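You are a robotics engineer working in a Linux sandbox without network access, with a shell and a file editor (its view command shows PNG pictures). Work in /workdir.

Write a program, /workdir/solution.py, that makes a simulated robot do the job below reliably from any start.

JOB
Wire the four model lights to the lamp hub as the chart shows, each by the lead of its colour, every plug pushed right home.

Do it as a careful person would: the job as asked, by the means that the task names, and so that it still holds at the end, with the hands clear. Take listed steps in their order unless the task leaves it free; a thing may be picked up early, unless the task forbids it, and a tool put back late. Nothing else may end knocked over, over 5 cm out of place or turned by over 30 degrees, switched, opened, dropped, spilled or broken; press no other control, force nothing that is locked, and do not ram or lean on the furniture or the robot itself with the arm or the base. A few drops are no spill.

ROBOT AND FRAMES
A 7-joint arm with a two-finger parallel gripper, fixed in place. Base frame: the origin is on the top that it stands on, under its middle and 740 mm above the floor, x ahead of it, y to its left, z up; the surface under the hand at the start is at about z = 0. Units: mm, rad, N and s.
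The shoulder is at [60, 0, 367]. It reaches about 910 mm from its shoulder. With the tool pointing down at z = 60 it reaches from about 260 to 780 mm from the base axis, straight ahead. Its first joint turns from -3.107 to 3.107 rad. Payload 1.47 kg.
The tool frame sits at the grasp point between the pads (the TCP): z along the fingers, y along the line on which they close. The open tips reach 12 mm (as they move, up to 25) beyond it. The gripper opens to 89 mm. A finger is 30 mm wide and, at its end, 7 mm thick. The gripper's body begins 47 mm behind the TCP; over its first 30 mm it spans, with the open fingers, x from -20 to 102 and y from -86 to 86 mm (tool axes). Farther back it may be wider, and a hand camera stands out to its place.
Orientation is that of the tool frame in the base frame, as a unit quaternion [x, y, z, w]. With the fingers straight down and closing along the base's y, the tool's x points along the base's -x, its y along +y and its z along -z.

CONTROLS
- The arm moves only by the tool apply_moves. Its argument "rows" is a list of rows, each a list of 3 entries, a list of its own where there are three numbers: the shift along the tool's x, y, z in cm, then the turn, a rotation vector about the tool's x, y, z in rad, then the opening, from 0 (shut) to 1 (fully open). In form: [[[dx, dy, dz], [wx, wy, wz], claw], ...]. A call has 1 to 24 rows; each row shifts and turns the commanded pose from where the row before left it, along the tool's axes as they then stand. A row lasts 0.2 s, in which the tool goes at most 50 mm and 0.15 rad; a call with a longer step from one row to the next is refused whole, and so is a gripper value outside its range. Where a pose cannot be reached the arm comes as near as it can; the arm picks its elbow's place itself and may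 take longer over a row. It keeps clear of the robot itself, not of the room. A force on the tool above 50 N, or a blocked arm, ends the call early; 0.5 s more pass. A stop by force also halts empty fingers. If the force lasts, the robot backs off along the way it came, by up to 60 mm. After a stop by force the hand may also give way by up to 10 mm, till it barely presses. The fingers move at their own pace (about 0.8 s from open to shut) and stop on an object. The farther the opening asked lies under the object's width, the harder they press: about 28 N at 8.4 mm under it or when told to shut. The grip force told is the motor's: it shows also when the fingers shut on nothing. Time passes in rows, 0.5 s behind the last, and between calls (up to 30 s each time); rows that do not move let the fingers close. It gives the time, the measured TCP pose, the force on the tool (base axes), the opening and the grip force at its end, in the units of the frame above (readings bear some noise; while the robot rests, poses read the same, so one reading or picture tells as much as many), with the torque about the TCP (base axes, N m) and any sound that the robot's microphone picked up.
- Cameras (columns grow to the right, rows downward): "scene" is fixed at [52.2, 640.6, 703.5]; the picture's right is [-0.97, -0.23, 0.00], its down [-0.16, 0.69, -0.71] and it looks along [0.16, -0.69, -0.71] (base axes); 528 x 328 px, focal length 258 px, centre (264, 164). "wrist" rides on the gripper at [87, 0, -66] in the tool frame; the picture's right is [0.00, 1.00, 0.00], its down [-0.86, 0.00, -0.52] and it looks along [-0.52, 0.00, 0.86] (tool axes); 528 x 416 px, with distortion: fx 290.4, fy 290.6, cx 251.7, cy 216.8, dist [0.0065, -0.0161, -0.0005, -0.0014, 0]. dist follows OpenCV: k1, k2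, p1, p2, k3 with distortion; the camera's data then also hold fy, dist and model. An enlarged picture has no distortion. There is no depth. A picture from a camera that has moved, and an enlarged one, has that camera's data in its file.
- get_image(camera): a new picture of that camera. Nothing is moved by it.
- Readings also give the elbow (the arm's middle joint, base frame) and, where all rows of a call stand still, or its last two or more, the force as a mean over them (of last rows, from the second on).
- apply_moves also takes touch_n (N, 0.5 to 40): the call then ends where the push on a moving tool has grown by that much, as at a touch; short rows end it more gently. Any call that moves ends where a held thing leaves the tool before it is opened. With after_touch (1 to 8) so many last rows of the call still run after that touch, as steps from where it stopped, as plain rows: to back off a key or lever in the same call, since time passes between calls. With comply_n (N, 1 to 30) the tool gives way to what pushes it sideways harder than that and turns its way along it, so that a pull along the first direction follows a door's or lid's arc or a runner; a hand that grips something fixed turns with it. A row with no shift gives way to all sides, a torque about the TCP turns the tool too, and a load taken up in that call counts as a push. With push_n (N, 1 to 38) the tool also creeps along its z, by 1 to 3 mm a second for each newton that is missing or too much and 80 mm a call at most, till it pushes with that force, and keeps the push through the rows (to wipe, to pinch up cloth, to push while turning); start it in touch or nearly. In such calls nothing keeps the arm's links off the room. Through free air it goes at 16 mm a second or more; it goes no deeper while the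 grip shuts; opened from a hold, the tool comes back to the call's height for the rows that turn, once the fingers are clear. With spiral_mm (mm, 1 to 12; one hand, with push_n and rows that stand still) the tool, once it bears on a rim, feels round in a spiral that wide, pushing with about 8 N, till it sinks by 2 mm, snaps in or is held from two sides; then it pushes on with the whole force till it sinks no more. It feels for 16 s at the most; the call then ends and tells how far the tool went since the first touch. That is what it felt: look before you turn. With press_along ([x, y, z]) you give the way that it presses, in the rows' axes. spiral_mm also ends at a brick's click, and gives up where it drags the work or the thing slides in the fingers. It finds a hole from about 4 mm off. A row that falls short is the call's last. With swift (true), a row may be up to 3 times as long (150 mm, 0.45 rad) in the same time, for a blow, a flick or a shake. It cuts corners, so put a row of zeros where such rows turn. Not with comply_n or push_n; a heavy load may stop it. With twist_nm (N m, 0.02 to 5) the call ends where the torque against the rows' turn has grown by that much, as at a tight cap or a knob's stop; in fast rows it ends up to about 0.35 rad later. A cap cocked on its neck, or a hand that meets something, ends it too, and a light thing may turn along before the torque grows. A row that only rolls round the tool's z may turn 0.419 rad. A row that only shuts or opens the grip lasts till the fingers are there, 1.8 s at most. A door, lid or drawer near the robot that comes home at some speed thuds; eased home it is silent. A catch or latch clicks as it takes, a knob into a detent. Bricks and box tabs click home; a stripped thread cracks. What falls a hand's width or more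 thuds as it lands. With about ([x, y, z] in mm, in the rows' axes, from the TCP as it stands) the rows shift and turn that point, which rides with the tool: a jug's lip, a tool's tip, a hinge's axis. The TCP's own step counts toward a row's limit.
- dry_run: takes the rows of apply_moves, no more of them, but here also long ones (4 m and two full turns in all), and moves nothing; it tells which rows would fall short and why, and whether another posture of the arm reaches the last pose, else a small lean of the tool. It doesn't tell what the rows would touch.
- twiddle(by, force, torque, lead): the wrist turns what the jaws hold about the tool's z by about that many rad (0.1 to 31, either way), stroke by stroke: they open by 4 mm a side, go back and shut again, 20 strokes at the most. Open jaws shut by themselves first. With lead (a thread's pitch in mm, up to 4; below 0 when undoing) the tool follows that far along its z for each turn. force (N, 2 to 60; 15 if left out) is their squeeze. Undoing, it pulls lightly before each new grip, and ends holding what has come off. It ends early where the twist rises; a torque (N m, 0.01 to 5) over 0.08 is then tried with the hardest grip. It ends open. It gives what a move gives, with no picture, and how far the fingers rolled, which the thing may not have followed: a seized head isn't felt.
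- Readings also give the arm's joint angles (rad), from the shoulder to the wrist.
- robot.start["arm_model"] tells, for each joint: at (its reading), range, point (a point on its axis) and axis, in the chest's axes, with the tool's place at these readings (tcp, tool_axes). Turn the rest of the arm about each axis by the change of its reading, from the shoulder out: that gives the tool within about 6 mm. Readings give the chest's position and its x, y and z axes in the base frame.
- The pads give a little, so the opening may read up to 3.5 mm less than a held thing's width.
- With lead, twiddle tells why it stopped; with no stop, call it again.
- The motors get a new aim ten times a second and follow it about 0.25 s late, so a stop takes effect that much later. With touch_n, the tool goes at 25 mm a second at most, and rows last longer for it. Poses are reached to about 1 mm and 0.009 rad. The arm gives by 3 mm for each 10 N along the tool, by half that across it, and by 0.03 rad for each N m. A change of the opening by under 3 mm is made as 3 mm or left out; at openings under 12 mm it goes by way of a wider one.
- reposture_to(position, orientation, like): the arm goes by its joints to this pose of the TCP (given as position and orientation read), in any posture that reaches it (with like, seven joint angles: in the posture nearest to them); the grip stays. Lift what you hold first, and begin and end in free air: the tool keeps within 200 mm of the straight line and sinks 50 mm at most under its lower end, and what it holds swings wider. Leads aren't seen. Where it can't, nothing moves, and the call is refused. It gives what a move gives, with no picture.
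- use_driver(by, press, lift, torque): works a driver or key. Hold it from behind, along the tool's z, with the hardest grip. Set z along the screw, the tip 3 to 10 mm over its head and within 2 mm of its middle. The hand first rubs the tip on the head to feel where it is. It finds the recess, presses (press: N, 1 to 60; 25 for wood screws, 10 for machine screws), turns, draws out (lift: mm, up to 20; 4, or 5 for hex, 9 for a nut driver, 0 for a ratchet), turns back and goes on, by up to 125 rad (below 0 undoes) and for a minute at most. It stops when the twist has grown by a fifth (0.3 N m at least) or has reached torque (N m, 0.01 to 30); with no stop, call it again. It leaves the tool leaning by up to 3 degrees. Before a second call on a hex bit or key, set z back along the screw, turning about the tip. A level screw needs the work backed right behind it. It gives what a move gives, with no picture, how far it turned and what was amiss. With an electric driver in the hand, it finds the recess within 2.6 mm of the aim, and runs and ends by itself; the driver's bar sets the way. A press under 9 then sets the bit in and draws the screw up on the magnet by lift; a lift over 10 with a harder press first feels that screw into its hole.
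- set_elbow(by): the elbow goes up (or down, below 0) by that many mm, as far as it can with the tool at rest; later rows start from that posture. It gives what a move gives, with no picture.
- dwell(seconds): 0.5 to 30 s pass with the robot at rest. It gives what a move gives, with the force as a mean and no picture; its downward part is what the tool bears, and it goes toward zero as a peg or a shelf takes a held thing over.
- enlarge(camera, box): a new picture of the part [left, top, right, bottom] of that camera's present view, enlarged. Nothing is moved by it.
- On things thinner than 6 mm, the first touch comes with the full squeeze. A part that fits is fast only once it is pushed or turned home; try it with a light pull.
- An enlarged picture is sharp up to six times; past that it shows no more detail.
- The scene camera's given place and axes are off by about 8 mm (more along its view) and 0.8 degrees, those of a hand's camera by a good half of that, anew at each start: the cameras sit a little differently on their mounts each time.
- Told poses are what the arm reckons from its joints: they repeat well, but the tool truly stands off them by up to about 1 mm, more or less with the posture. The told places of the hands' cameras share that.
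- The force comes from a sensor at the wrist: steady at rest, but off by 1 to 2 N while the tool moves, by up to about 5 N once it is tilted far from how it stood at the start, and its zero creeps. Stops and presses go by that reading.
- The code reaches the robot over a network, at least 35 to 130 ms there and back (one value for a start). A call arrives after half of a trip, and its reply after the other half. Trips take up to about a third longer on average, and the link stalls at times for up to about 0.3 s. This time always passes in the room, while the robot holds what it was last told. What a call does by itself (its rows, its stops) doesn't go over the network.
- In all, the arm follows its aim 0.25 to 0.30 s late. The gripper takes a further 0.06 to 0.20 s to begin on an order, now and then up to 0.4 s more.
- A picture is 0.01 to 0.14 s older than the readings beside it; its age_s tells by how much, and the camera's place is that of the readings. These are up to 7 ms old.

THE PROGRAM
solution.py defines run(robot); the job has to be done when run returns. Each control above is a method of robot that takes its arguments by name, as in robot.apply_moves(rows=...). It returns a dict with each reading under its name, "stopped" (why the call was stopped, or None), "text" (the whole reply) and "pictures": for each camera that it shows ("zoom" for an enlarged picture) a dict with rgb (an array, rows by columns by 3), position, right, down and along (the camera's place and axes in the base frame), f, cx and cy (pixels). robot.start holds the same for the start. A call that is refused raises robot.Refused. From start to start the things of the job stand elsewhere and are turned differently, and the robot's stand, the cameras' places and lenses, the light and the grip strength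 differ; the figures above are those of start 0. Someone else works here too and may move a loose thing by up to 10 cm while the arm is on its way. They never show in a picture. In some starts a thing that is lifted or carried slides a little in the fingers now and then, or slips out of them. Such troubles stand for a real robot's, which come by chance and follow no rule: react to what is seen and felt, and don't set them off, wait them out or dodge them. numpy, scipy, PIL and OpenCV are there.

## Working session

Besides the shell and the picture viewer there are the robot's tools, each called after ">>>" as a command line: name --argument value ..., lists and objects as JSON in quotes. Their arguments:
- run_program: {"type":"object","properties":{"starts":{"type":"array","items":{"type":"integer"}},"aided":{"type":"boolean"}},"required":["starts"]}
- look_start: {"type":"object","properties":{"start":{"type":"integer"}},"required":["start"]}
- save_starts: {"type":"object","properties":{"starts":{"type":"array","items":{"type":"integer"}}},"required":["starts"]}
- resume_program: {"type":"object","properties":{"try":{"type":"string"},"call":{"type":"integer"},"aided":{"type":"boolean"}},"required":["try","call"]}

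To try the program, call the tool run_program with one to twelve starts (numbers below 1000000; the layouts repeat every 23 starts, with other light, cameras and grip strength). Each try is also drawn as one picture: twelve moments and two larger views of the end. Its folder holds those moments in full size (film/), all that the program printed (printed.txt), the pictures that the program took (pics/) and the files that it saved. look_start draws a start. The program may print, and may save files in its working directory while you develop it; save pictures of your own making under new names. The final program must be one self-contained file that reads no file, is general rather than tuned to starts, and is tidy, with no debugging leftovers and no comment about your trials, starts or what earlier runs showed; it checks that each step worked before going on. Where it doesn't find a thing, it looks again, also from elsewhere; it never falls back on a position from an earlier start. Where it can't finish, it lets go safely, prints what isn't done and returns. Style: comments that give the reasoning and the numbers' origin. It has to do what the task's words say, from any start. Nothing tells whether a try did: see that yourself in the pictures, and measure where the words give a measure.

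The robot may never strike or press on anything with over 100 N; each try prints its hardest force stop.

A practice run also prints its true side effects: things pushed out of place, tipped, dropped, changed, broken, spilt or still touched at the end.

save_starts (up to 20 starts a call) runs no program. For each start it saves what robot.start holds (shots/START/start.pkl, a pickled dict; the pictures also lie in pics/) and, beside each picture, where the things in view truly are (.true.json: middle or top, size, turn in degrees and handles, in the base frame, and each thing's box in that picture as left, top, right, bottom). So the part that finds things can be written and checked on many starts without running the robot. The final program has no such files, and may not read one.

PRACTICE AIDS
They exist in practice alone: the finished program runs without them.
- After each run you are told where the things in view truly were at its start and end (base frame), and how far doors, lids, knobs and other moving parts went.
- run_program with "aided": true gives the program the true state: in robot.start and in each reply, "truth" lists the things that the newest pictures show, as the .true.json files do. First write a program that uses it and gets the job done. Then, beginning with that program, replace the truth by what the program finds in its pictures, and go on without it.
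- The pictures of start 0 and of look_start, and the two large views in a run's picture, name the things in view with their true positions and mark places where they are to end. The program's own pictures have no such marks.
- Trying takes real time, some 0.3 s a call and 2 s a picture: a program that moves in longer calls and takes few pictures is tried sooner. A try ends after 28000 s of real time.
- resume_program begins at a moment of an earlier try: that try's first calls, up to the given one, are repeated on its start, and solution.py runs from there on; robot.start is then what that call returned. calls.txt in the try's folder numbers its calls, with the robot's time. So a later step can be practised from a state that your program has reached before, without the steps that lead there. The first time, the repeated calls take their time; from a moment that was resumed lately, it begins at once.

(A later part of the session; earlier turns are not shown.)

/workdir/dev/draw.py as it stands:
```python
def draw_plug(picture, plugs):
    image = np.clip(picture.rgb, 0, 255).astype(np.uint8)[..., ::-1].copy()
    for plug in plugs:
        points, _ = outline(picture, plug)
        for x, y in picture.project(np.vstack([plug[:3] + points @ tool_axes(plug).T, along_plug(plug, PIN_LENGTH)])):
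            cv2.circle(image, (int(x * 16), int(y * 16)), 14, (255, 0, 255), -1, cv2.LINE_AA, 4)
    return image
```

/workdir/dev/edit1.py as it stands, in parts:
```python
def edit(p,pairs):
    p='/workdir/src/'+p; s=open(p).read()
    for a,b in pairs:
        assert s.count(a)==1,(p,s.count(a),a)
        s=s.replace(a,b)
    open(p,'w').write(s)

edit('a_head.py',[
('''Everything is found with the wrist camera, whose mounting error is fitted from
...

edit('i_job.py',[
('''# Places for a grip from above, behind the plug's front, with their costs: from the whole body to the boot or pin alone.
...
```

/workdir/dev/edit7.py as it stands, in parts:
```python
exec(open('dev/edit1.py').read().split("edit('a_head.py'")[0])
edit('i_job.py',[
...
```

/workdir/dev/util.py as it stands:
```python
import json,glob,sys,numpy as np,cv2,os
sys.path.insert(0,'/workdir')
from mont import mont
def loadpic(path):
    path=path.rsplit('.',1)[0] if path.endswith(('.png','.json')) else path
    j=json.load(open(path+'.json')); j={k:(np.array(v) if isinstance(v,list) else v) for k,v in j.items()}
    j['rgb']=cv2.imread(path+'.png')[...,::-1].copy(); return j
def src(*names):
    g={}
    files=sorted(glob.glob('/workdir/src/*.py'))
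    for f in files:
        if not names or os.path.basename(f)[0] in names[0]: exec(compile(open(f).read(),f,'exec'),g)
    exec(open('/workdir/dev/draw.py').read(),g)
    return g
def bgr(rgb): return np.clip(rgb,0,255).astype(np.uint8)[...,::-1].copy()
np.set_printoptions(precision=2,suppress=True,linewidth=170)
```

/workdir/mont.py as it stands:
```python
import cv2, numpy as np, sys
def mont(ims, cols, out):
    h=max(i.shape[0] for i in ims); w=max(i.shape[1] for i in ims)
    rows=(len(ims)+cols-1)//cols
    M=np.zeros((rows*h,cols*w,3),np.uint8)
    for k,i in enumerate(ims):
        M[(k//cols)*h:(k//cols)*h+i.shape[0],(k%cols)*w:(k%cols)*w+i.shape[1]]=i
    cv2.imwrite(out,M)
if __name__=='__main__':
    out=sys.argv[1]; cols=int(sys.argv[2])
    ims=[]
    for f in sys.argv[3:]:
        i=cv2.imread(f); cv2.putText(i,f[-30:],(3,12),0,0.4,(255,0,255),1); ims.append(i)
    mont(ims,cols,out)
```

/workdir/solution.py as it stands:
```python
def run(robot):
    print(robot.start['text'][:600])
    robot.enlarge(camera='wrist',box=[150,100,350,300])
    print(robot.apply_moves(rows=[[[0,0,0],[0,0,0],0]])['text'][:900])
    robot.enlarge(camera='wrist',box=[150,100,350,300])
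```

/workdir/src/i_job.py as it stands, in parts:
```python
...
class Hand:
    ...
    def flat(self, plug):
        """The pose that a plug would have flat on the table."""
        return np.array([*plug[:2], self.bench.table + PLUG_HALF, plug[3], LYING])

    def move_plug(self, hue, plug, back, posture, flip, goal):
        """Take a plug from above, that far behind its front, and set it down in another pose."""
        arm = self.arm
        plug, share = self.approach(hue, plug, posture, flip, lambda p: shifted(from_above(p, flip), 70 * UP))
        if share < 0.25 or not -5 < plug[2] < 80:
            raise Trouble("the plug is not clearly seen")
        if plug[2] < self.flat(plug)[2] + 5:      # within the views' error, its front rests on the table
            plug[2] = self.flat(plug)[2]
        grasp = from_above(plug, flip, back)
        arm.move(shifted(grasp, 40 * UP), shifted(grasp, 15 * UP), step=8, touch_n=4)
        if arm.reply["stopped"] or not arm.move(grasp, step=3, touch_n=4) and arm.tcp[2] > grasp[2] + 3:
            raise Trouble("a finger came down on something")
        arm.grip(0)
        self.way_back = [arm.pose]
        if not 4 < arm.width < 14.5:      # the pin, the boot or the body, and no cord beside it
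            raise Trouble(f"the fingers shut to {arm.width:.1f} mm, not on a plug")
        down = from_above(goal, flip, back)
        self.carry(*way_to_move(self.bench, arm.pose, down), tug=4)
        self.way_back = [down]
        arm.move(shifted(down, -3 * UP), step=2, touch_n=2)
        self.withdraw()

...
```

>>> resume_program --try "056_start89" --call 582

```text
start 89: the program ran to its end; ended at 1077 s after 3 calls; force stops 0; side effects: green lead b is still touched; picture: runs/058_start89/film.png
truly, at the start (base frame, mm): blue lead middle [293.0, 288.0, 2.0]; blue plug middle [357.0, 407.0, 7.0], turned -148.0 degrees; blue plug middle [390.0, 370.0, 7.0], turned 134.0 degrees; red lead middle [116.0, 270.0, 2.0]; red plug middle [209.0, 368.0, 7.0], turned 44.0 degrees; red plug middle [231.0, 324.0, 7.0], turned -63.0 degrees; yellow lead middle [553.0, 521.0, 2.0]; yellow plug middle [429.0, 467.0, 7.0], turned -147.0 degrees; yellow plug middle [462.0, 431.0, 7.0], turned 61.0 degrees; green lead middle [502.0, 577.0, 2.0]; green plug middle [373.0, 539.0, 7.0], turned 126.0 degrees; green plug middle [401.0, 500.0, 7.0], turned 144.0 degrees; wiring chart middle [605.0, 165.0, 133.0], turned -133.0 degrees; pencil middle [198.0, -127.0, 4.0], turned -115.0 degrees
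truly, at the end (base frame, mm): blue lead middle [294.0, 288.0, 2.0]; blue plug middle [357.0, 407.0, 7.0], turned 121.0 degrees; blue plug middle [388.0, 372.0, 7.0], turned -176.0 degrees; red lead middle [543.0, 341.0, 45.0]; red plug middle [428.0, 280.0, 42.0], turned -175.0 degrees; red plug middle [601.0, 453.0, 42.0], turned -39.0 degrees; yellow lead middle [463.0, 270.0, 45.0]; yellow plug middle [513.0, 365.0, 42.0], turned -95.0 degrees; green lead middle [406.0, 378.0, 26.0]; green plug middle [456.0, 308.0, 42.0], turned 154.0 degrees; green plug middle [287.0, 449.0, 9.0], turned 30.0 degrees; wiring chart middle [605.0, 165.0, 133.0], turned -133.0 degrees
time: 1075.5
position: [284.4, 449.9, 35.3]
orientation: [0.498, 0.867, 0.0, -0.002]
ft_force: [0.0, 0.8, 0.2]
moment: [-0.12, 0.02, 0.01]
gripper_width: 23.6
grasp_force: 0.2
joint angles: [1.061, 0.658, 0.042, 2.08, -0.056, 0.403, -0.953]
elbow: [166.1, 194.0, 566.9]
joints allow a turn about the tool's z of: [4.712, -2.793]
chest position: [-0.1, 0.1, 367.0]
chest axes: [[1.0, 0.0, 0.0], [0.0, 1.0, 0.0], [0.0, 0.0, 1.0]]
time: 1076.8
position: [285.8, 452.3, 40.5]
orientation: [0.498, 0.867, 0.004, -0.002]
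ft_force: [0.0, 0.7, 8.4]
mean force: [-0.21, 0.65, 4.63]
moment: [-0.17, 0.01, 0.0]
gripper_width: 1.2
grasp_force: 20.8
joint angles: [1.061, 0.649, 0.042, 2.079, -0.056, 0.408, -0.951]
elbow: [165.0, 192.0, 569.0]
joints allow a turn about the tool's z of: [4.712, -2.793]
chest position: [-0.1, 0.1, 367.0]
chest axes: [[1.0, 0.0, 0.0001], [0.0, 1.0, 0.0001], [-0.0001, -0.0001, 1.0]]
```

```bash
cd /workdir && cat > dev/edit8.py <<'E'
exec(open('dev/edit1.py').read().split("edit('a_head.py'")[0])
edit('i_job.py',[
('''        if plug[2] < self.flat(plug)[2] + 5:      # within the views' error, its front rests on the table
''','''        # Within the views' error, its front rests on the table.  A twisted cord can hold a plug
        # on its edge; the outline then fits badly, and the error is twice as large.
        if plug[2] < self.flat(plug)[2] + (5 if share > 0.7 else 10):
''')])
E
python3 dev/edit8.py; python3 dev/final.py; cp solution.py dev/final_059.py; cp -r src dev/src_v10; grep -n "log(\|dbg\|pickle\|open(" solution.py
```

```text
undefined set() 1666 lines
```

>>> run_program --starts '[98,99,100,101,102,103,104,105,106,107,108,109]'

```text
start 98: the program ran to its end; ended at 1180 s after 670 calls; force stops 0; side effects: none; picture: runs/059_start98/film.png
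truly, at the start (base frame, mm): blue lead middle [271.0, 24.0, 2.0]; blue plug middle [385.0, 78.0, 7.0], turned 141.0 degrees; blue plug middle [402.0, 33.0, 7.0], turned -86.0 degrees; red lead middle [361.0, 116.0, 2.0]; red plug middle [481.0, 177.0, 7.0], turned 25.0 degrees; red plug middle [488.0, 129.0, 7.0], turned -82.0 degrees; yellow lead middle [698.0, 70.0, 3.0]; yellow plug middle [564.0, 71.0, 7.0], turned 149.0 degrees; yellow plug middle [578.0, 24.0, 7.0], turned 58.0 degrees; green lead middle [731.0, 135.0, 3.0]; green plug middle [604.0, 184.0, 7.0], turned 39.0 degrees; green plug middle [604.0, 135.0, 7.0], turned -128.0 degrees; wiring chart middle [432.0, -251.0, 133.0], turned -178.0 degrees
truly, at the end (base frame, mm): blue lead middle [674.0, -105.0, 68.0]; blue plug middle [810.0, -55.0, 42.0], turned -56.0 degrees; blue plug middle [530.0, -55.0, 42.0], turned -94.0 degrees; red lead middle [559.0, -108.0, 66.0]; red plug middle [695.0, -55.0, 42.0], turned -109.0 degrees; red plug middle [450.0, -55.0, 42.0], turned 144.0 degrees; yellow lead middle [491.0, -48.0, 70.0]; yellow plug middle [325.0, -55.0, 42.0], turned 100.0 degrees; yellow plug middle [570.0, -55.0, 42.0], turned -140.0 degrees; green lead middle [374.0, -49.0, 53.0]; green plug middle [210.0, -55.0, 42.0], turned 40.0 degrees; green plug middle [490.0, -55.0, 42.0], turned 114.0 degrees; wiring chart middle [432.0, -251.0, 133.0], turned -178.0 degrees
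Done: all eight plugs are home.

start 99: the program ran to its end; ended at 1263 s after 664 calls; force stops 0; side effects: none; picture: runs/059_start99/film.png
truly, at the start (base frame, mm): blue lead middle [321.0, -16.0, 2.0]; blue plug middle [443.0, 29.0, 7.0], turned 134.0 degrees; blue plug middle [452.0, -19.0, 7.0], turned -129.0 degrees; red lead middle [256.0, 121.0, 2.0]; red plug middle [391.0, 125.0, 7.0], turned -1.0 degrees; red plug middle [376.0, 78.0, 7.0], turned -108.0 degrees; yellow lead middle [694.0, -9.0, 2.0]; yellow plug middle [568.0, 23.0, 7.0], turned -146.0 degrees; yellow plug middle [564.0, -26.0, 7.0], turned 9.0 degrees; green lead middle [752.0, 108.0, 2.0]; green plug middle [618.0, 90.0, 7.0], turned 118.0 degrees; green plug middle [640.0, 46.0, 7.0], turned 135.0 degrees; wiring chart middle [503.0, -307.0, 133.0], turned -179.0 degrees
truly, at the end (base frame, mm): blue lead middle [623.0, -137.0, 64.0]; blue plug middle [760.0, -105.0, 42.0], turned -66.0 degrees; blue plug middle [480.0, -105.0, 42.0], turned 36.0 degrees; red lead middle [511.0, -159.0, 55.0]; red plug middle [645.0, -105.0, 42.0], turned -100.0 degrees; red plug middle [400.0, -105.0, 42.0], turned 141.0 degrees; yellow lead middle [404.0, -158.0, 54.0]; yellow plug middle [275.0, -105.0, 42.0], turned 66.0 degrees; yellow plug middle [520.0, -105.0, 42.0], turned -144.0 degrees; green lead middle [295.0, -152.0, 65.0]; green plug middle [160.0, -105.0, 42.0], turned 31.0 degrees; green plug middle [440.0, -105.0, 42.0], turned 90.0 degrees; wiring chart middle [503.0, -307.0, 133.0], turned -179.0 degrees
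Done: all eight plugs are home.

start 100: the program ran to its end; ended at 1050 s after 587 calls; force stops 0; side effects: none; picture: runs/059_start100/film.png
truly, at the start (base frame, mm): blue lead middle [274.0, 30.0, 2.0]; blue plug middle [408.0, 34.0, 7.0], turned 152.0 degrees; blue plug middle [394.0, -12.0, 7.0], turned 74.0 degrees; red lead middle [376.0, 145.0, 2.0]; red plug middle [508.0, 119.0, 7.0], turned -92.0 degrees; red plug middle [484.0, 77.0, 7.0], turned -107.0 degrees; yellow lead middle [660.0, 76.0, 4.0]; yellow plug middle [539.0, 20.0, 7.0], turned 44.0 degrees; yellow plug middle [573.0, -15.0, 7.0], turned 21.0 degrees; green lead middle [783.0, 43.0, 2.0]; green plug middle [666.0, 109.0, 7.0], turned -12.0 degrees; green plug middle [657.0, 61.0, 7.0], turned -19.0 degrees
truly, at the end (base frame, mm): blue lead middle [670.0, -149.0, 70.0]; blue plug middle [810.0, -105.0, 42.0], turned -64.0 degrees; blue plug middle [530.0, -105.0, 42.0], turned -104.0 degrees; red lead middle [560.0, -156.0, 56.0]; red plug middle [695.0, -105.0, 42.0], turned -106.0 degrees; red plug middle [450.0, -105.0, 42.0], turned 144.0 degrees; yellow lead middle [441.0, -65.0, 44.0]; yellow plug middle [325.0, -105.0, 42.0], turned 27.0 degrees; yellow plug middle [570.0, -105.0, 42.0], turned -143.0 degrees; green lead middle [369.0, -135.0, 71.0]; green plug middle [209.0, -106.0, 42.0], turned 50.0 degrees; green plug middle [490.0, -105.0, 42.0], turned -40.0 degrees; wiring chart middle [555.0, -310.0, 133.0], turned -180.0 degrees
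Done: all eight plugs are home.

start 101: the program ran to its end; ended at 1251 s after 686 calls; force stops 0; side effects: none; picture: runs/059_start101/film.png
truly, at the start (base frame, mm): blue lead middle [384.0, 35.0, 2.0]; blue plug middle [517.0, 19.0, 7.0], turned 149.0 degrees; blue plug middle [496.0, -25.0, 7.0], turned -15.0 degrees; red lead middle [297.0, 0.0, 3.0]; red plug middle [408.0, 77.0, 7.0], turned -155.0 degrees; red plug middle [420.0, 30.0, 7.0], turned -156.0 degrees; yellow lead middle [753.0, -44.0, 2.0]; yellow plug middle [620.0, -23.0, 7.0], turned -180.0 degrees; yellow plug middle [629.0, -71.0, 7.0], turned 29.0 degrees; green lead middle [717.0, 32.0, 2.0]; green plug middle [589.0, 76.0, 7.0], turned 91.0 degrees; green plug middle [590.0, 27.0, 7.0], turned 109.0 degrees
truly, at the end (base frame, mm): blue lead middle [670.0, -199.0, 70.0]; blue plug middle [810.0, -155.0, 42.0], turned -66.0 degrees; blue plug middle [530.0, -155.0, 42.0], turned -105.0 degrees; red lead middle [561.0, -207.0, 53.0]; red plug middle [695.0, -155.0, 42.0], turned -104.0 degrees; red plug middle [450.0, -155.0, 42.0], turned 145.0 degrees; yellow lead middle [458.0, -207.0, 65.0]; yellow plug middle [325.0, -156.0, 42.0], turned 71.0 degrees; yellow plug middle [570.0, -155.0, 42.0], turned -140.0 degrees; green lead middle [369.0, -188.0, 74.0]; green plug middle [210.0, -155.0, 42.0], turned 50.0 degrees; green plug middle [490.0, -155.0, 42.0], turned -50.0 degrees; wiring chart middle [577.0, -365.0, 133.0], turned 179.0 degrees
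Done: all eight plugs are home.

start 102: the program ran to its end; ended at 1301 s after 664 calls; force stops 0; side effects: none; picture: runs/059_start102/film.png
truly, at the start (base frame, mm): blue lead middle [252.0, -16.0, 2.0]; blue plug middle [374.0, 28.0, 7.0], turned 136.0 degrees; blue plug middle [383.0, -20.0, 7.0], turned -127.0 degrees; red lead middle [276.0, 152.0, 2.0]; red plug middle [406.0, 115.0, 7.0], turned -117.0 degrees; red plug middle [378.0, 76.0, 7.0], turned -112.0 degrees; yellow lead middle [569.0, 73.0, 6.0]; yellow plug middle [443.0, 41.0, 7.0], turned -155.0 degrees; yellow plug middle [468.0, -1.0, 7.0], turned 13.0 degrees; green lead middle [635.0, 64.0, 2.0]; green plug middle [512.0, 118.0, 7.0], turned 26.0 degrees; green plug middle [508.0, 69.0, 7.0], turned 133.0 degrees
truly, at the end (base frame, mm): blue lead middle [601.0, -145.0, 76.0]; blue plug middle [760.0, -105.0, 42.0], turned -84.0 degrees; blue plug middle [480.0, -105.0, 42.0], turned 41.0 degrees; red lead middle [523.0, -142.0, 52.0]; red plug middle [400.0, -105.0, 42.0], turned 140.0 degrees; red plug middle [645.0, -105.0, 42.0], turned -90.0 degrees; yellow lead middle [391.0, -129.0, 50.0]; yellow plug middle [520.0, -105.0, 42.0], turned -140.0 degrees; yellow plug middle [275.0, -106.0, 42.0], turned 81.0 degrees; green lead middle [293.0, -151.0, 63.0]; green plug middle [160.0, -105.0, 42.0], turned 20.0 degrees; green plug middle [440.0, -105.0, 42.0], turned 86.0 degrees; wiring chart middle [459.0, -313.0, 133.0], turned 179.0 degrees
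Setback with lead 4's plug for its light: no safe way to the socket was found.
Done: all eight plugs are home.

start 103: the program ran to its end; ended at 1526 s after 791 calls; force stops 0; side effects: none; picture: runs/059_start103/film.png
truly, at the start (base frame, mm): blue lead middle [255.0, -17.0, 2.0]; blue plug middle [377.0, 26.0, 7.0], turned 136.0 degrees; blue plug middle [386.0, -22.0, 7.0], turned -125.0 degrees; red lead middle [376.0, 180.0, -8.0]; red plug middle [497.0, 124.0, 7.0], turned -168.0 degrees; red plug middle [463.0, 89.0, 7.0], turned -156.0 degrees; yellow lead middle [626.0, -24.0, 2.0]; yellow plug middle [499.0, 21.0, 7.0], turned 174.0 degrees; yellow plug middle [498.0, -27.0, 7.0], turned -4.0 degrees; green lead middle [753.0, 62.0, 2.0]; green plug middle [627.0, 111.0, 7.0], turned 89.0 degrees; green plug middle [626.0, 62.0, 7.0], turned 107.0 degrees
truly, at the end (base frame, mm): blue lead middle [669.0, -152.0, 78.0]; blue plug middle [810.0, -105.0, 42.0], turned -60.0 degrees; blue plug middle [530.0, -105.0, 42.0], turned -86.0 degrees; red lead middle [558.0, -154.0, 61.0]; red plug middle [695.0, -105.0, 42.0], turned -110.0 degrees; red plug middle [450.0, -105.0, 42.0], turned 136.0 degrees; yellow lead middle [448.0, -144.0, 38.0]; yellow plug middle [325.0, -105.0, 42.0], turned 116.0 degrees; yellow plug middle [570.0, -105.0, 42.0], turned 131.0 degrees; green lead middle [350.0, -159.0, 62.0]; green plug middle [210.0, -105.0, 42.0], turned 60.0 degrees; green plug middle [490.0, -105.0, 42.0], turned 96.0 degrees; wiring chart middle [515.0, -306.0, 133.0], turned -180.0 degrees
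Setback with lead 1's plug for the hub: no safe way to the socket was found.
Setback with lead 1's plug for the hub: the plug slipped out of the fingers.
Setback with lead 1's plug for the hub: the fingers shut to 17.2 mm, not on a plug.
Done: all eight plugs are home.

start 104: the program ran to its end; ended at 1126 s after 621 calls; force stops 0; side effects: none; picture: runs/059_start104/film.png
truly, at the start (base frame, mm): blue lead middle [419.0, 72.0, 2.0]; blue plug middle [552.0, 92.0, 7.0], turned 159.0 degrees; blue plug middle [543.0, 44.0, 7.0], turned 80.0 degrees; red lead middle [358.0, 166.0, 2.0]; red plug middle [492.0, 181.0, 7.0], turned 4.0 degrees; red plug middle [481.0, 133.0, 7.0], turned -103.0 degrees; yellow lead middle [778.0, 53.0, 2.0]; yellow plug middle [648.0, 88.0, 7.0], turned 174.0 degrees; yellow plug middle [652.0, 40.0, 7.0], turned 23.0 degrees; green lead middle [689.0, 112.0, 3.0]; green plug middle [576.0, 184.0, 7.0], turned 92.0 degrees; green plug middle [565.0, 137.0, 7.0], turned -102.0 degrees; wiring chart middle [565.0, -261.0, 133.0], turned 180.0 degrees
truly, at the end (base frame, mm): blue lead middle [708.0, -89.0, 70.0]; blue plug middle [860.0, -55.0, 42.0], turned -34.0 degrees; blue plug middle [580.0, -55.0, 42.0], turned 36.0 degrees; red lead middle [611.0, -99.0, 50.0]; red plug middle [745.0, -55.0, 42.0], turned -94.0 degrees; red plug middle [500.0, -55.0, 42.0], turned 137.0 degrees; yellow lead middle [511.0, -42.0, 65.0]; yellow plug middle [375.0, -55.0, 42.0], turned 107.0 degrees; yellow plug middle [620.0, -55.0, 42.0], turned -136.0 degrees; green lead middle [445.0, -52.0, 84.0]; green plug middle [260.0, -55.0, 42.0], turned 70.0 degrees; green plug middle [540.0, -55.0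, 42.0], turned 90.0 degrees; wiring chart middle [565.0, -261.0, 133.0], turned 180.0 degrees
Done: all eight plugs are home.

start 105: the program ran to its end; ended at 1229 s after 644 calls; force stops 0; side effects: none; picture: runs/059_start105/film.png
truly, at the start (base frame, mm): blue lead middle [355.0, 37.0, 2.0]; blue plug middle [489.0, 21.0, 7.0], turned 144.0 degrees; blue plug middle [468.0, -23.0, 7.0], turned 65.0 degrees; red lead middle [347.0, 114.0, 2.0]; red plug middle [482.0, 122.0, 7.0], turned 1.0 degrees; red plug middle [469.0, 75.0, 7.0], turned -106.0 degrees; yellow lead middle [785.0, -7.0, 2.0]; yellow plug middle [654.0, 27.0, 7.0], turned 175.0 degrees; yellow plug middle [658.0, -22.0, 7.0], turned 23.0 degrees; green lead middle [703.0, 82.0, 2.0]; green plug middle [571.0, 108.0, 7.0], turned 99.0 degrees; green plug middle [578.0, 60.0, 7.0], turned 117.0 degrees; wiring chart middle [574.0, -311.0, 133.0], turned 178.0 degrees
truly, at the end (base frame, mm): blue lead middle [727.0, -156.0, 66.0]; blue plug middle [861.0, -106.0, 42.0], turned -46.0 degrees; blue plug middle [580.0, -105.0, 42.0], turned -104.0 degrees; red lead middle [611.0, -163.0, 59.0]; red plug middle [745.0, -106.0, 42.0], turned -86.0 degrees; red plug middle [500.0, -105.0, 42.0], turned 136.0 degrees; yellow lead middle [507.0, -156.0, 60.0]; yellow plug middle [375.0, -105.0, 42.0], turned 20.0 degrees; yellow plug middle [620.0, -105.0, 42.0], turned -145.0 degrees; green lead middle [425.0, -100.0, 53.0]; green plug middle [260.0, -105.0, 42.0], turned 70.0 degrees; green plug middle [540.0, -105.0, 42.0], turned 100.0 degrees; wiring chart middle [574.0, -311.0, 133.0], turned 178.0 degrees
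Done: all eight plugs are home.

start 106: the program ran to its end; ended at 1177 s after 618 calls; force stops 0; side effects: none; picture: runs/059_start106/film.png
truly, at the start (base frame, mm): blue lead middle [287.0, -5.0, 2.0]; blue plug middle [418.0, 24.0, 7.0], turned 163.0 degrees; blue plug middle [413.0, -24.0, 7.0], turned 85.0 degrees; red lead middle [297.0, 108.0, 2.0]; red plug middle [431.0, 112.0, 7.0], turned 0.0 degrees; red plug middle [417.0, 65.0, 7.0], turned -108.0 degrees; yellow lead middle [642.0, 30.0, 2.0]; yellow plug middle [507.0, 37.0, 7.0], turned -174.0 degrees; yellow plug middle [521.0, -9.0, 7.0], turned 35.0 degrees; green lead middle [748.0, 151.0, 2.0]; green plug middle [617.0, 116.0, 7.0], turned 124.0 degrees; green plug middle [645.0, 76.0, 7.0], turned 111.0 degrees; wiring chart middle [510.0, -319.0, 133.0], turned 180.0 degrees
truly, at the end (base frame, mm): blue lead middle [673.0, -153.0, 67.0]; blue plug middle [810.0, -105.0, 42.0], turned -60.0 degrees; blue plug middle [530.0, -105.0, 42.0], turned -86.0 degrees; red lead middle [561.0, -157.0, 52.0]; red plug middle [695.0, -105.0, 42.0], turned -100.0 degrees; red plug middle [450.0, -105.0, 42.0], turned 141.0 degrees; yellow lead middle [459.0, -154.0, 50.0]; yellow plug middle [325.0, -105.0, 42.0], turned 120.0 degrees; yellow plug middle [570.0, -105.0, 42.0], turned -141.0 degrees; green lead middle [367.0, -140.0, 72.0]; green plug middle [210.0, -105.0, 42.0], turned 46.0 degrees; green plug middle [490.0, -105.0, 42.0], turned -41.0 degrees; wiring chart middle [510.0, -319.0, 133.0], turned 180.0 degrees
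Done: all eight plugs are home.

start 107: the program ran to its end; ended at 1239 s after 683 calls; force stops 0; side effects: none; picture: runs/059_start107/film.png
truly, at the start (base frame, mm): blue lead middle [247.0, 13.0, 2.0]; blue plug middle [376.0, -28.0, 7.0], turned -27.0 degrees; blue plug middle [346.0, -67.0, 7.0], turned -16.0 degrees; red lead middle [332.0, -56.0, 4.0]; red plug middle [454.0, -6.0, 7.0], turned 8.0 degrees; red plug middle [459.0, -54.0, 7.0], turned 22.0 degrees; yellow lead middle [675.0, -41.0, 2.0]; yellow plug middle [540.0, -33.0, 7.0], turned -174.0 degrees; yellow plug middle [553.0, -80.0, 7.0], turned 34.0 degrees; green lead middle [542.0, 129.0, -7.0]; green plug middle [417.0, 80.0, 7.0], turned 153.0 degrees; green plug middle [449.0, 44.0, 7.0], turned 142.0 degrees
truly, at the end (base frame, mm): blue lead middle [622.0, -186.0, 62.0]; blue plug middle [760.0, -155.0, 42.0], turned -80.0 degrees; blue plug middle [480.0, -155.0, 42.0], turned 41.0 degrees; red lead middle [507.0, -198.0, 52.0]; red plug middle [645.0, -155.0, 42.0], turned -101.0 degrees; red plug middle [400.0, -155.0, 42.0], turned 137.0 degrees; yellow lead middle [390.0, -200.0, 46.0]; yellow plug middle [520.0, -155.0, 42.0], turned -136.0 degrees; yellow plug middle [275.0, -155.0, 42.0], turned 81.0 degrees; green lead middle [293.0, -200.0, 63.0]; green plug middle [160.0, -155.0, 42.0], turned 16.0 degrees; green plug middle [440.0, -155.0, 42.0], turned 86.0 degrees; wiring chart middle [460.0, -369.0, 133.0], turned -180.0 degrees
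Done: all eight plugs are home.

start 108: the program ran to its end; ended at 1468 s after 775 calls; force stops 0; side effects: none; picture: runs/059_start108/film.png
truly, at the start (base frame, mm): blue lead middle [222.0, 245.0, 2.0]; blue plug middle [314.0, 344.0, 7.0], turned -162.0 degrees; blue plug middle [337.0, 301.0, 7.0], turned 119.0 degrees; red lead middle [231.0, 355.0, 2.0]; red plug middle [284.0, 479.0, 7.0], turned 65.0 degrees; red plug middle [320.0, 446.0, 7.0], turned -43.0 degrees; yellow lead middle [550.0, 533.0, 2.0]; yellow plug middle [439.0, 465.0, 7.0], turned -102.0 degrees; yellow plug middle [472.0, 428.0, 7.0], turned 56.0 degrees; green lead middle [441.0, 622.0, 2.0]; green plug middle [334.0, 540.0, 7.0], turned 148.0 degrees; green plug middle [375.0, 514.0, 7.0], turned 165.0 degrees; wiring chart middle [620.0, 189.0, 133.0], turned -135.0 degrees
truly, at the end (base frame, mm): blue lead middle [617.0, 407.0, 73.0]; blue plug middle [682.0, 534.0, 42.0], turned 15.0 degrees; blue plug middle [484.0, 336.0, 42.0], turned -49.0 degrees; red lead middle [545.0, 320.0, 59.0]; red plug middle [601.0, 453.0, 42.0], turned -34.0 degrees; red plug middle [428.0, 279.0, 42.0], turned -175.0 degrees; yellow lead middle [469.0, 254.0, 47.0]; yellow plug middle [339.0, 191.0, 42.0], turned 129.0 degrees; yellow plug middle [512.0, 364.0, 42.0], turned -95.0 degrees; green lead middle [375.0, 193.0, 58.0]; green plug middle [258.0, 110.0, 42.0], turned 115.0 degrees; green plug middle [456.0, 308.0, 42.0], turned 1.0 degrees; wiring chart middle [620.0, 189.0, 133.0], turned -135.0 degrees
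Setback with lead 3's plug for the hub: the plug does not stay where the hand can lean over it.
Done: all eight plugs are home.

start 109: the program ran to its end; ended at 1280 s after 691 calls; force stops 0; side effects: none; picture: runs/059_start109/film.png
truly, at the start (base frame, mm): blue lead middle [284.0, 21.0, 2.0]; blue plug middle [418.0, 32.0, 7.0], turned 155.0 degrees; blue plug middle [405.0, -15.0, 7.0], turned 77.0 degrees; red lead middle [180.0, 147.0, 2.0]; red plug middle [313.0, 124.0, 7.0], turned -93.0 degrees; red plug middle [289.0, 81.0, 7.0], turned -106.0 degrees; yellow lead middle [661.0, -5.0, 2.0]; yellow plug middle [527.0, 13.0, 7.0], turned -178.0 degrees; yellow plug middle [537.0, -35.0, 7.0], turned 30.0 degrees; green lead middle [536.0, 127.0, 2.0]; green plug middle [401.0, 124.0, 7.0], turned 111.0 degrees; green plug middle [418.0, 79.0, 7.0], turned 129.0 degrees; wiring chart middle [460.0, -319.0, 133.0], turned 180.0 degrees
truly, at the end (base frame, mm): blue lead middle [622.0, -154.0, 58.0]; blue plug middle [760.0, -105.0, 42.0], turned -77.0 degrees; blue plug middle [480.0, -105.0, 42.0], turned -100.0 degrees; red lead middle [515.0, -152.0, 58.0]; red plug middle [645.0, -105.0, 42.0], turned 0.0 degrees; red plug middle [400.0, -105.0, 42.0], turned 137.0 degrees; yellow lead middle [414.0, -160.0, 46.0]; yellow plug middle [520.0, -105.0, 42.0], turned -140.0 degrees; yellow plug middle [275.0, -105.0, 42.0], turned 80.0 degrees; green lead middle [313.0, -134.0, 74.0]; green plug middle [160.0, -105.0, 42.0], turned 20.0 degrees; green plug middle [440.0, -105.0, 42.0], turned -40.0 degrees; wiring chart middle [460.0, -319.0, 133.0], turned 180.0 degrees
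Done: all eight plugs are home.
```

```bash
cd /workdir && cmp solution.py dev/final_059.py && cmp solution.py runs/059_start103/solution.py && echo same; ls runs/059_start103/film; cat > dev/t52.py <<'E'
from util import *
ims=[]
for d in sorted(glob.glob('runs/059_*'),key=lambda d:int(d.split('start')[1])):
    fs=sorted([f for f in glob.glob(d+'/pics/*wrist.png')],key=lambda p:int(os.path.basename(p).split('_')[0]))
    i=cv2.imread(fs[-1])[::-1,::-1][:300].copy(); cv2.putText(i,d.split('_')[1],(3,290),0,.7,(255,0,255),2); ims.append(i)
mont(ims,3,'v/a.png')
E
python3 dev/t52.py; grep -n "#" solution.py | grep -i -w "start\|starts\|trial\|try\|tries\|run\|runs\|earlier\|debug\|dbg\|test"; grep -n "print(\|open(\|import \|truth" solution.py
```

```text
same
00_0s.png
01_51s.png
02_109s.png
03_161s.png
04_240s.png
05_372s.png
06_519s.png
07_805s.png
08_946s.png
09_1111s.png
10_1369s.png
11_1526s.png
1047:    if errand.tied:      # the cord springs back unless it runs straight on into the plug, about 190 mm out
15:import collections
16:import contextlib
17:import itertools
19:import cv2
20:import numpy as np
21:from scipy.optimize import least_squares, linear_sum_assignment
22:from scipy.spatial import cKDTree
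23:from scipy.spatial.transform import Rotation
536:def label_print(picture, socket, front):
1159:    names = [label_print(picture, socket, bench.front) for picture, socket in zip(labels, sockets[4:])]
1641:                        print(f"Setback with {end_name(lead, number)}: {trouble}.")
1657:            print(f"Looking again: {trouble}.")
1661:            print(f"Not done: {end_name(*end)} is not home.")
1663:            print("Done: all eight plugs are home.")
1665:    print("Not done: nothing is wired, as the hub, the lights and the chart were not all made out.")
```

View /workdir/v/a.png

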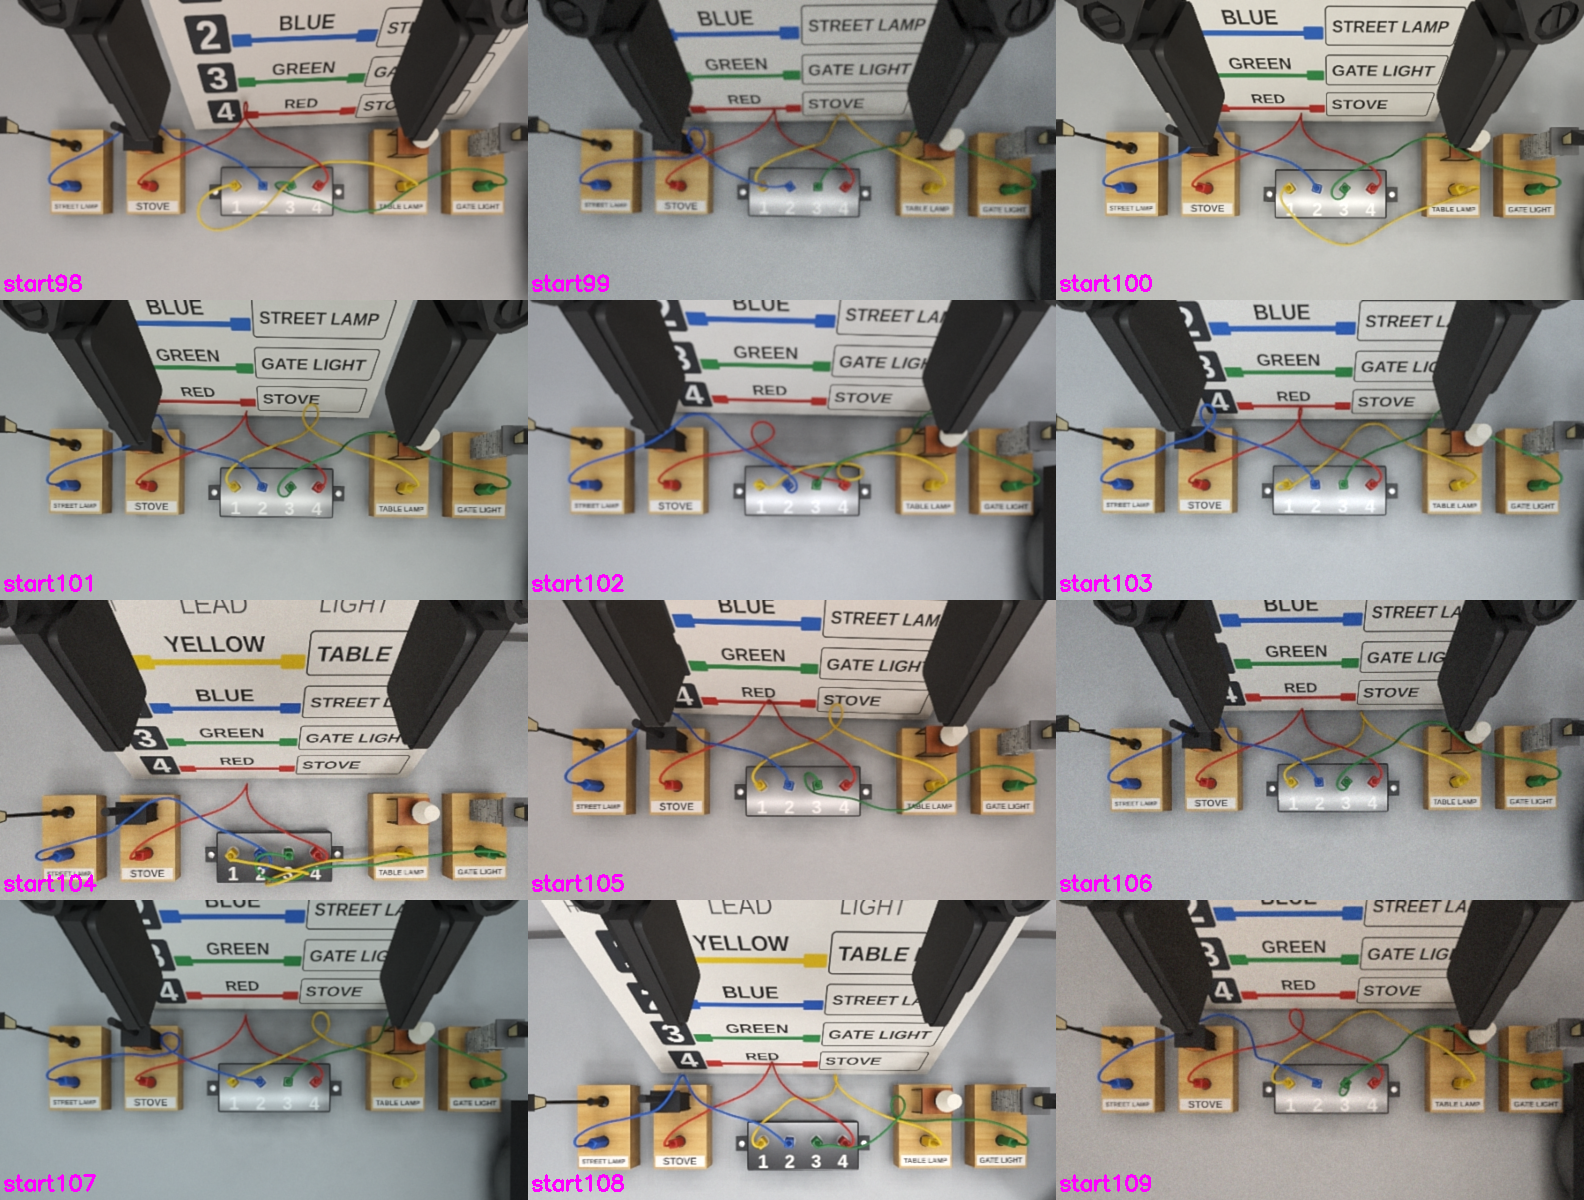

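View /workdir/runs/059_start103/film.png

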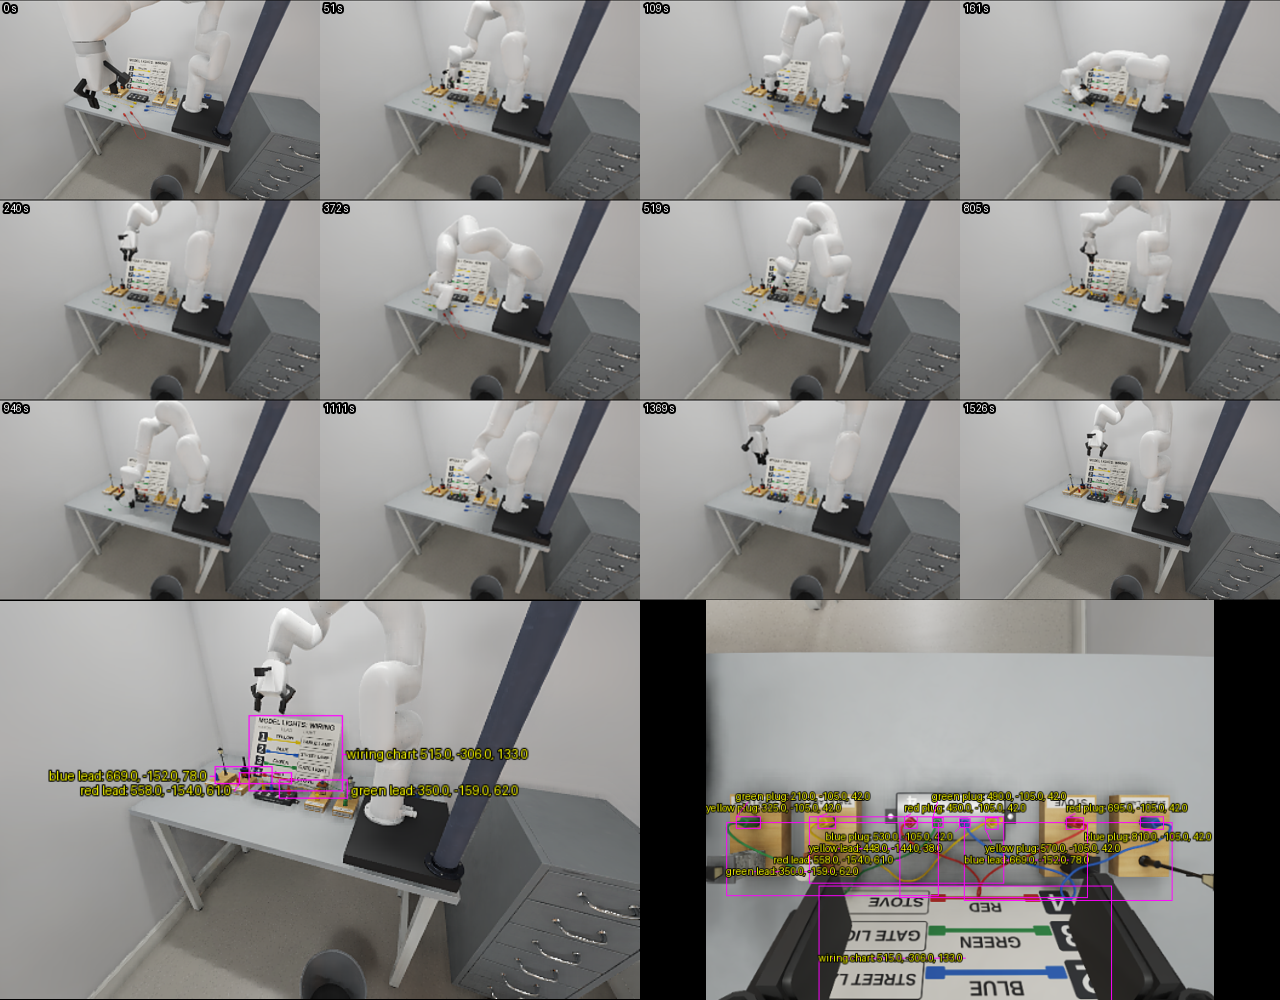

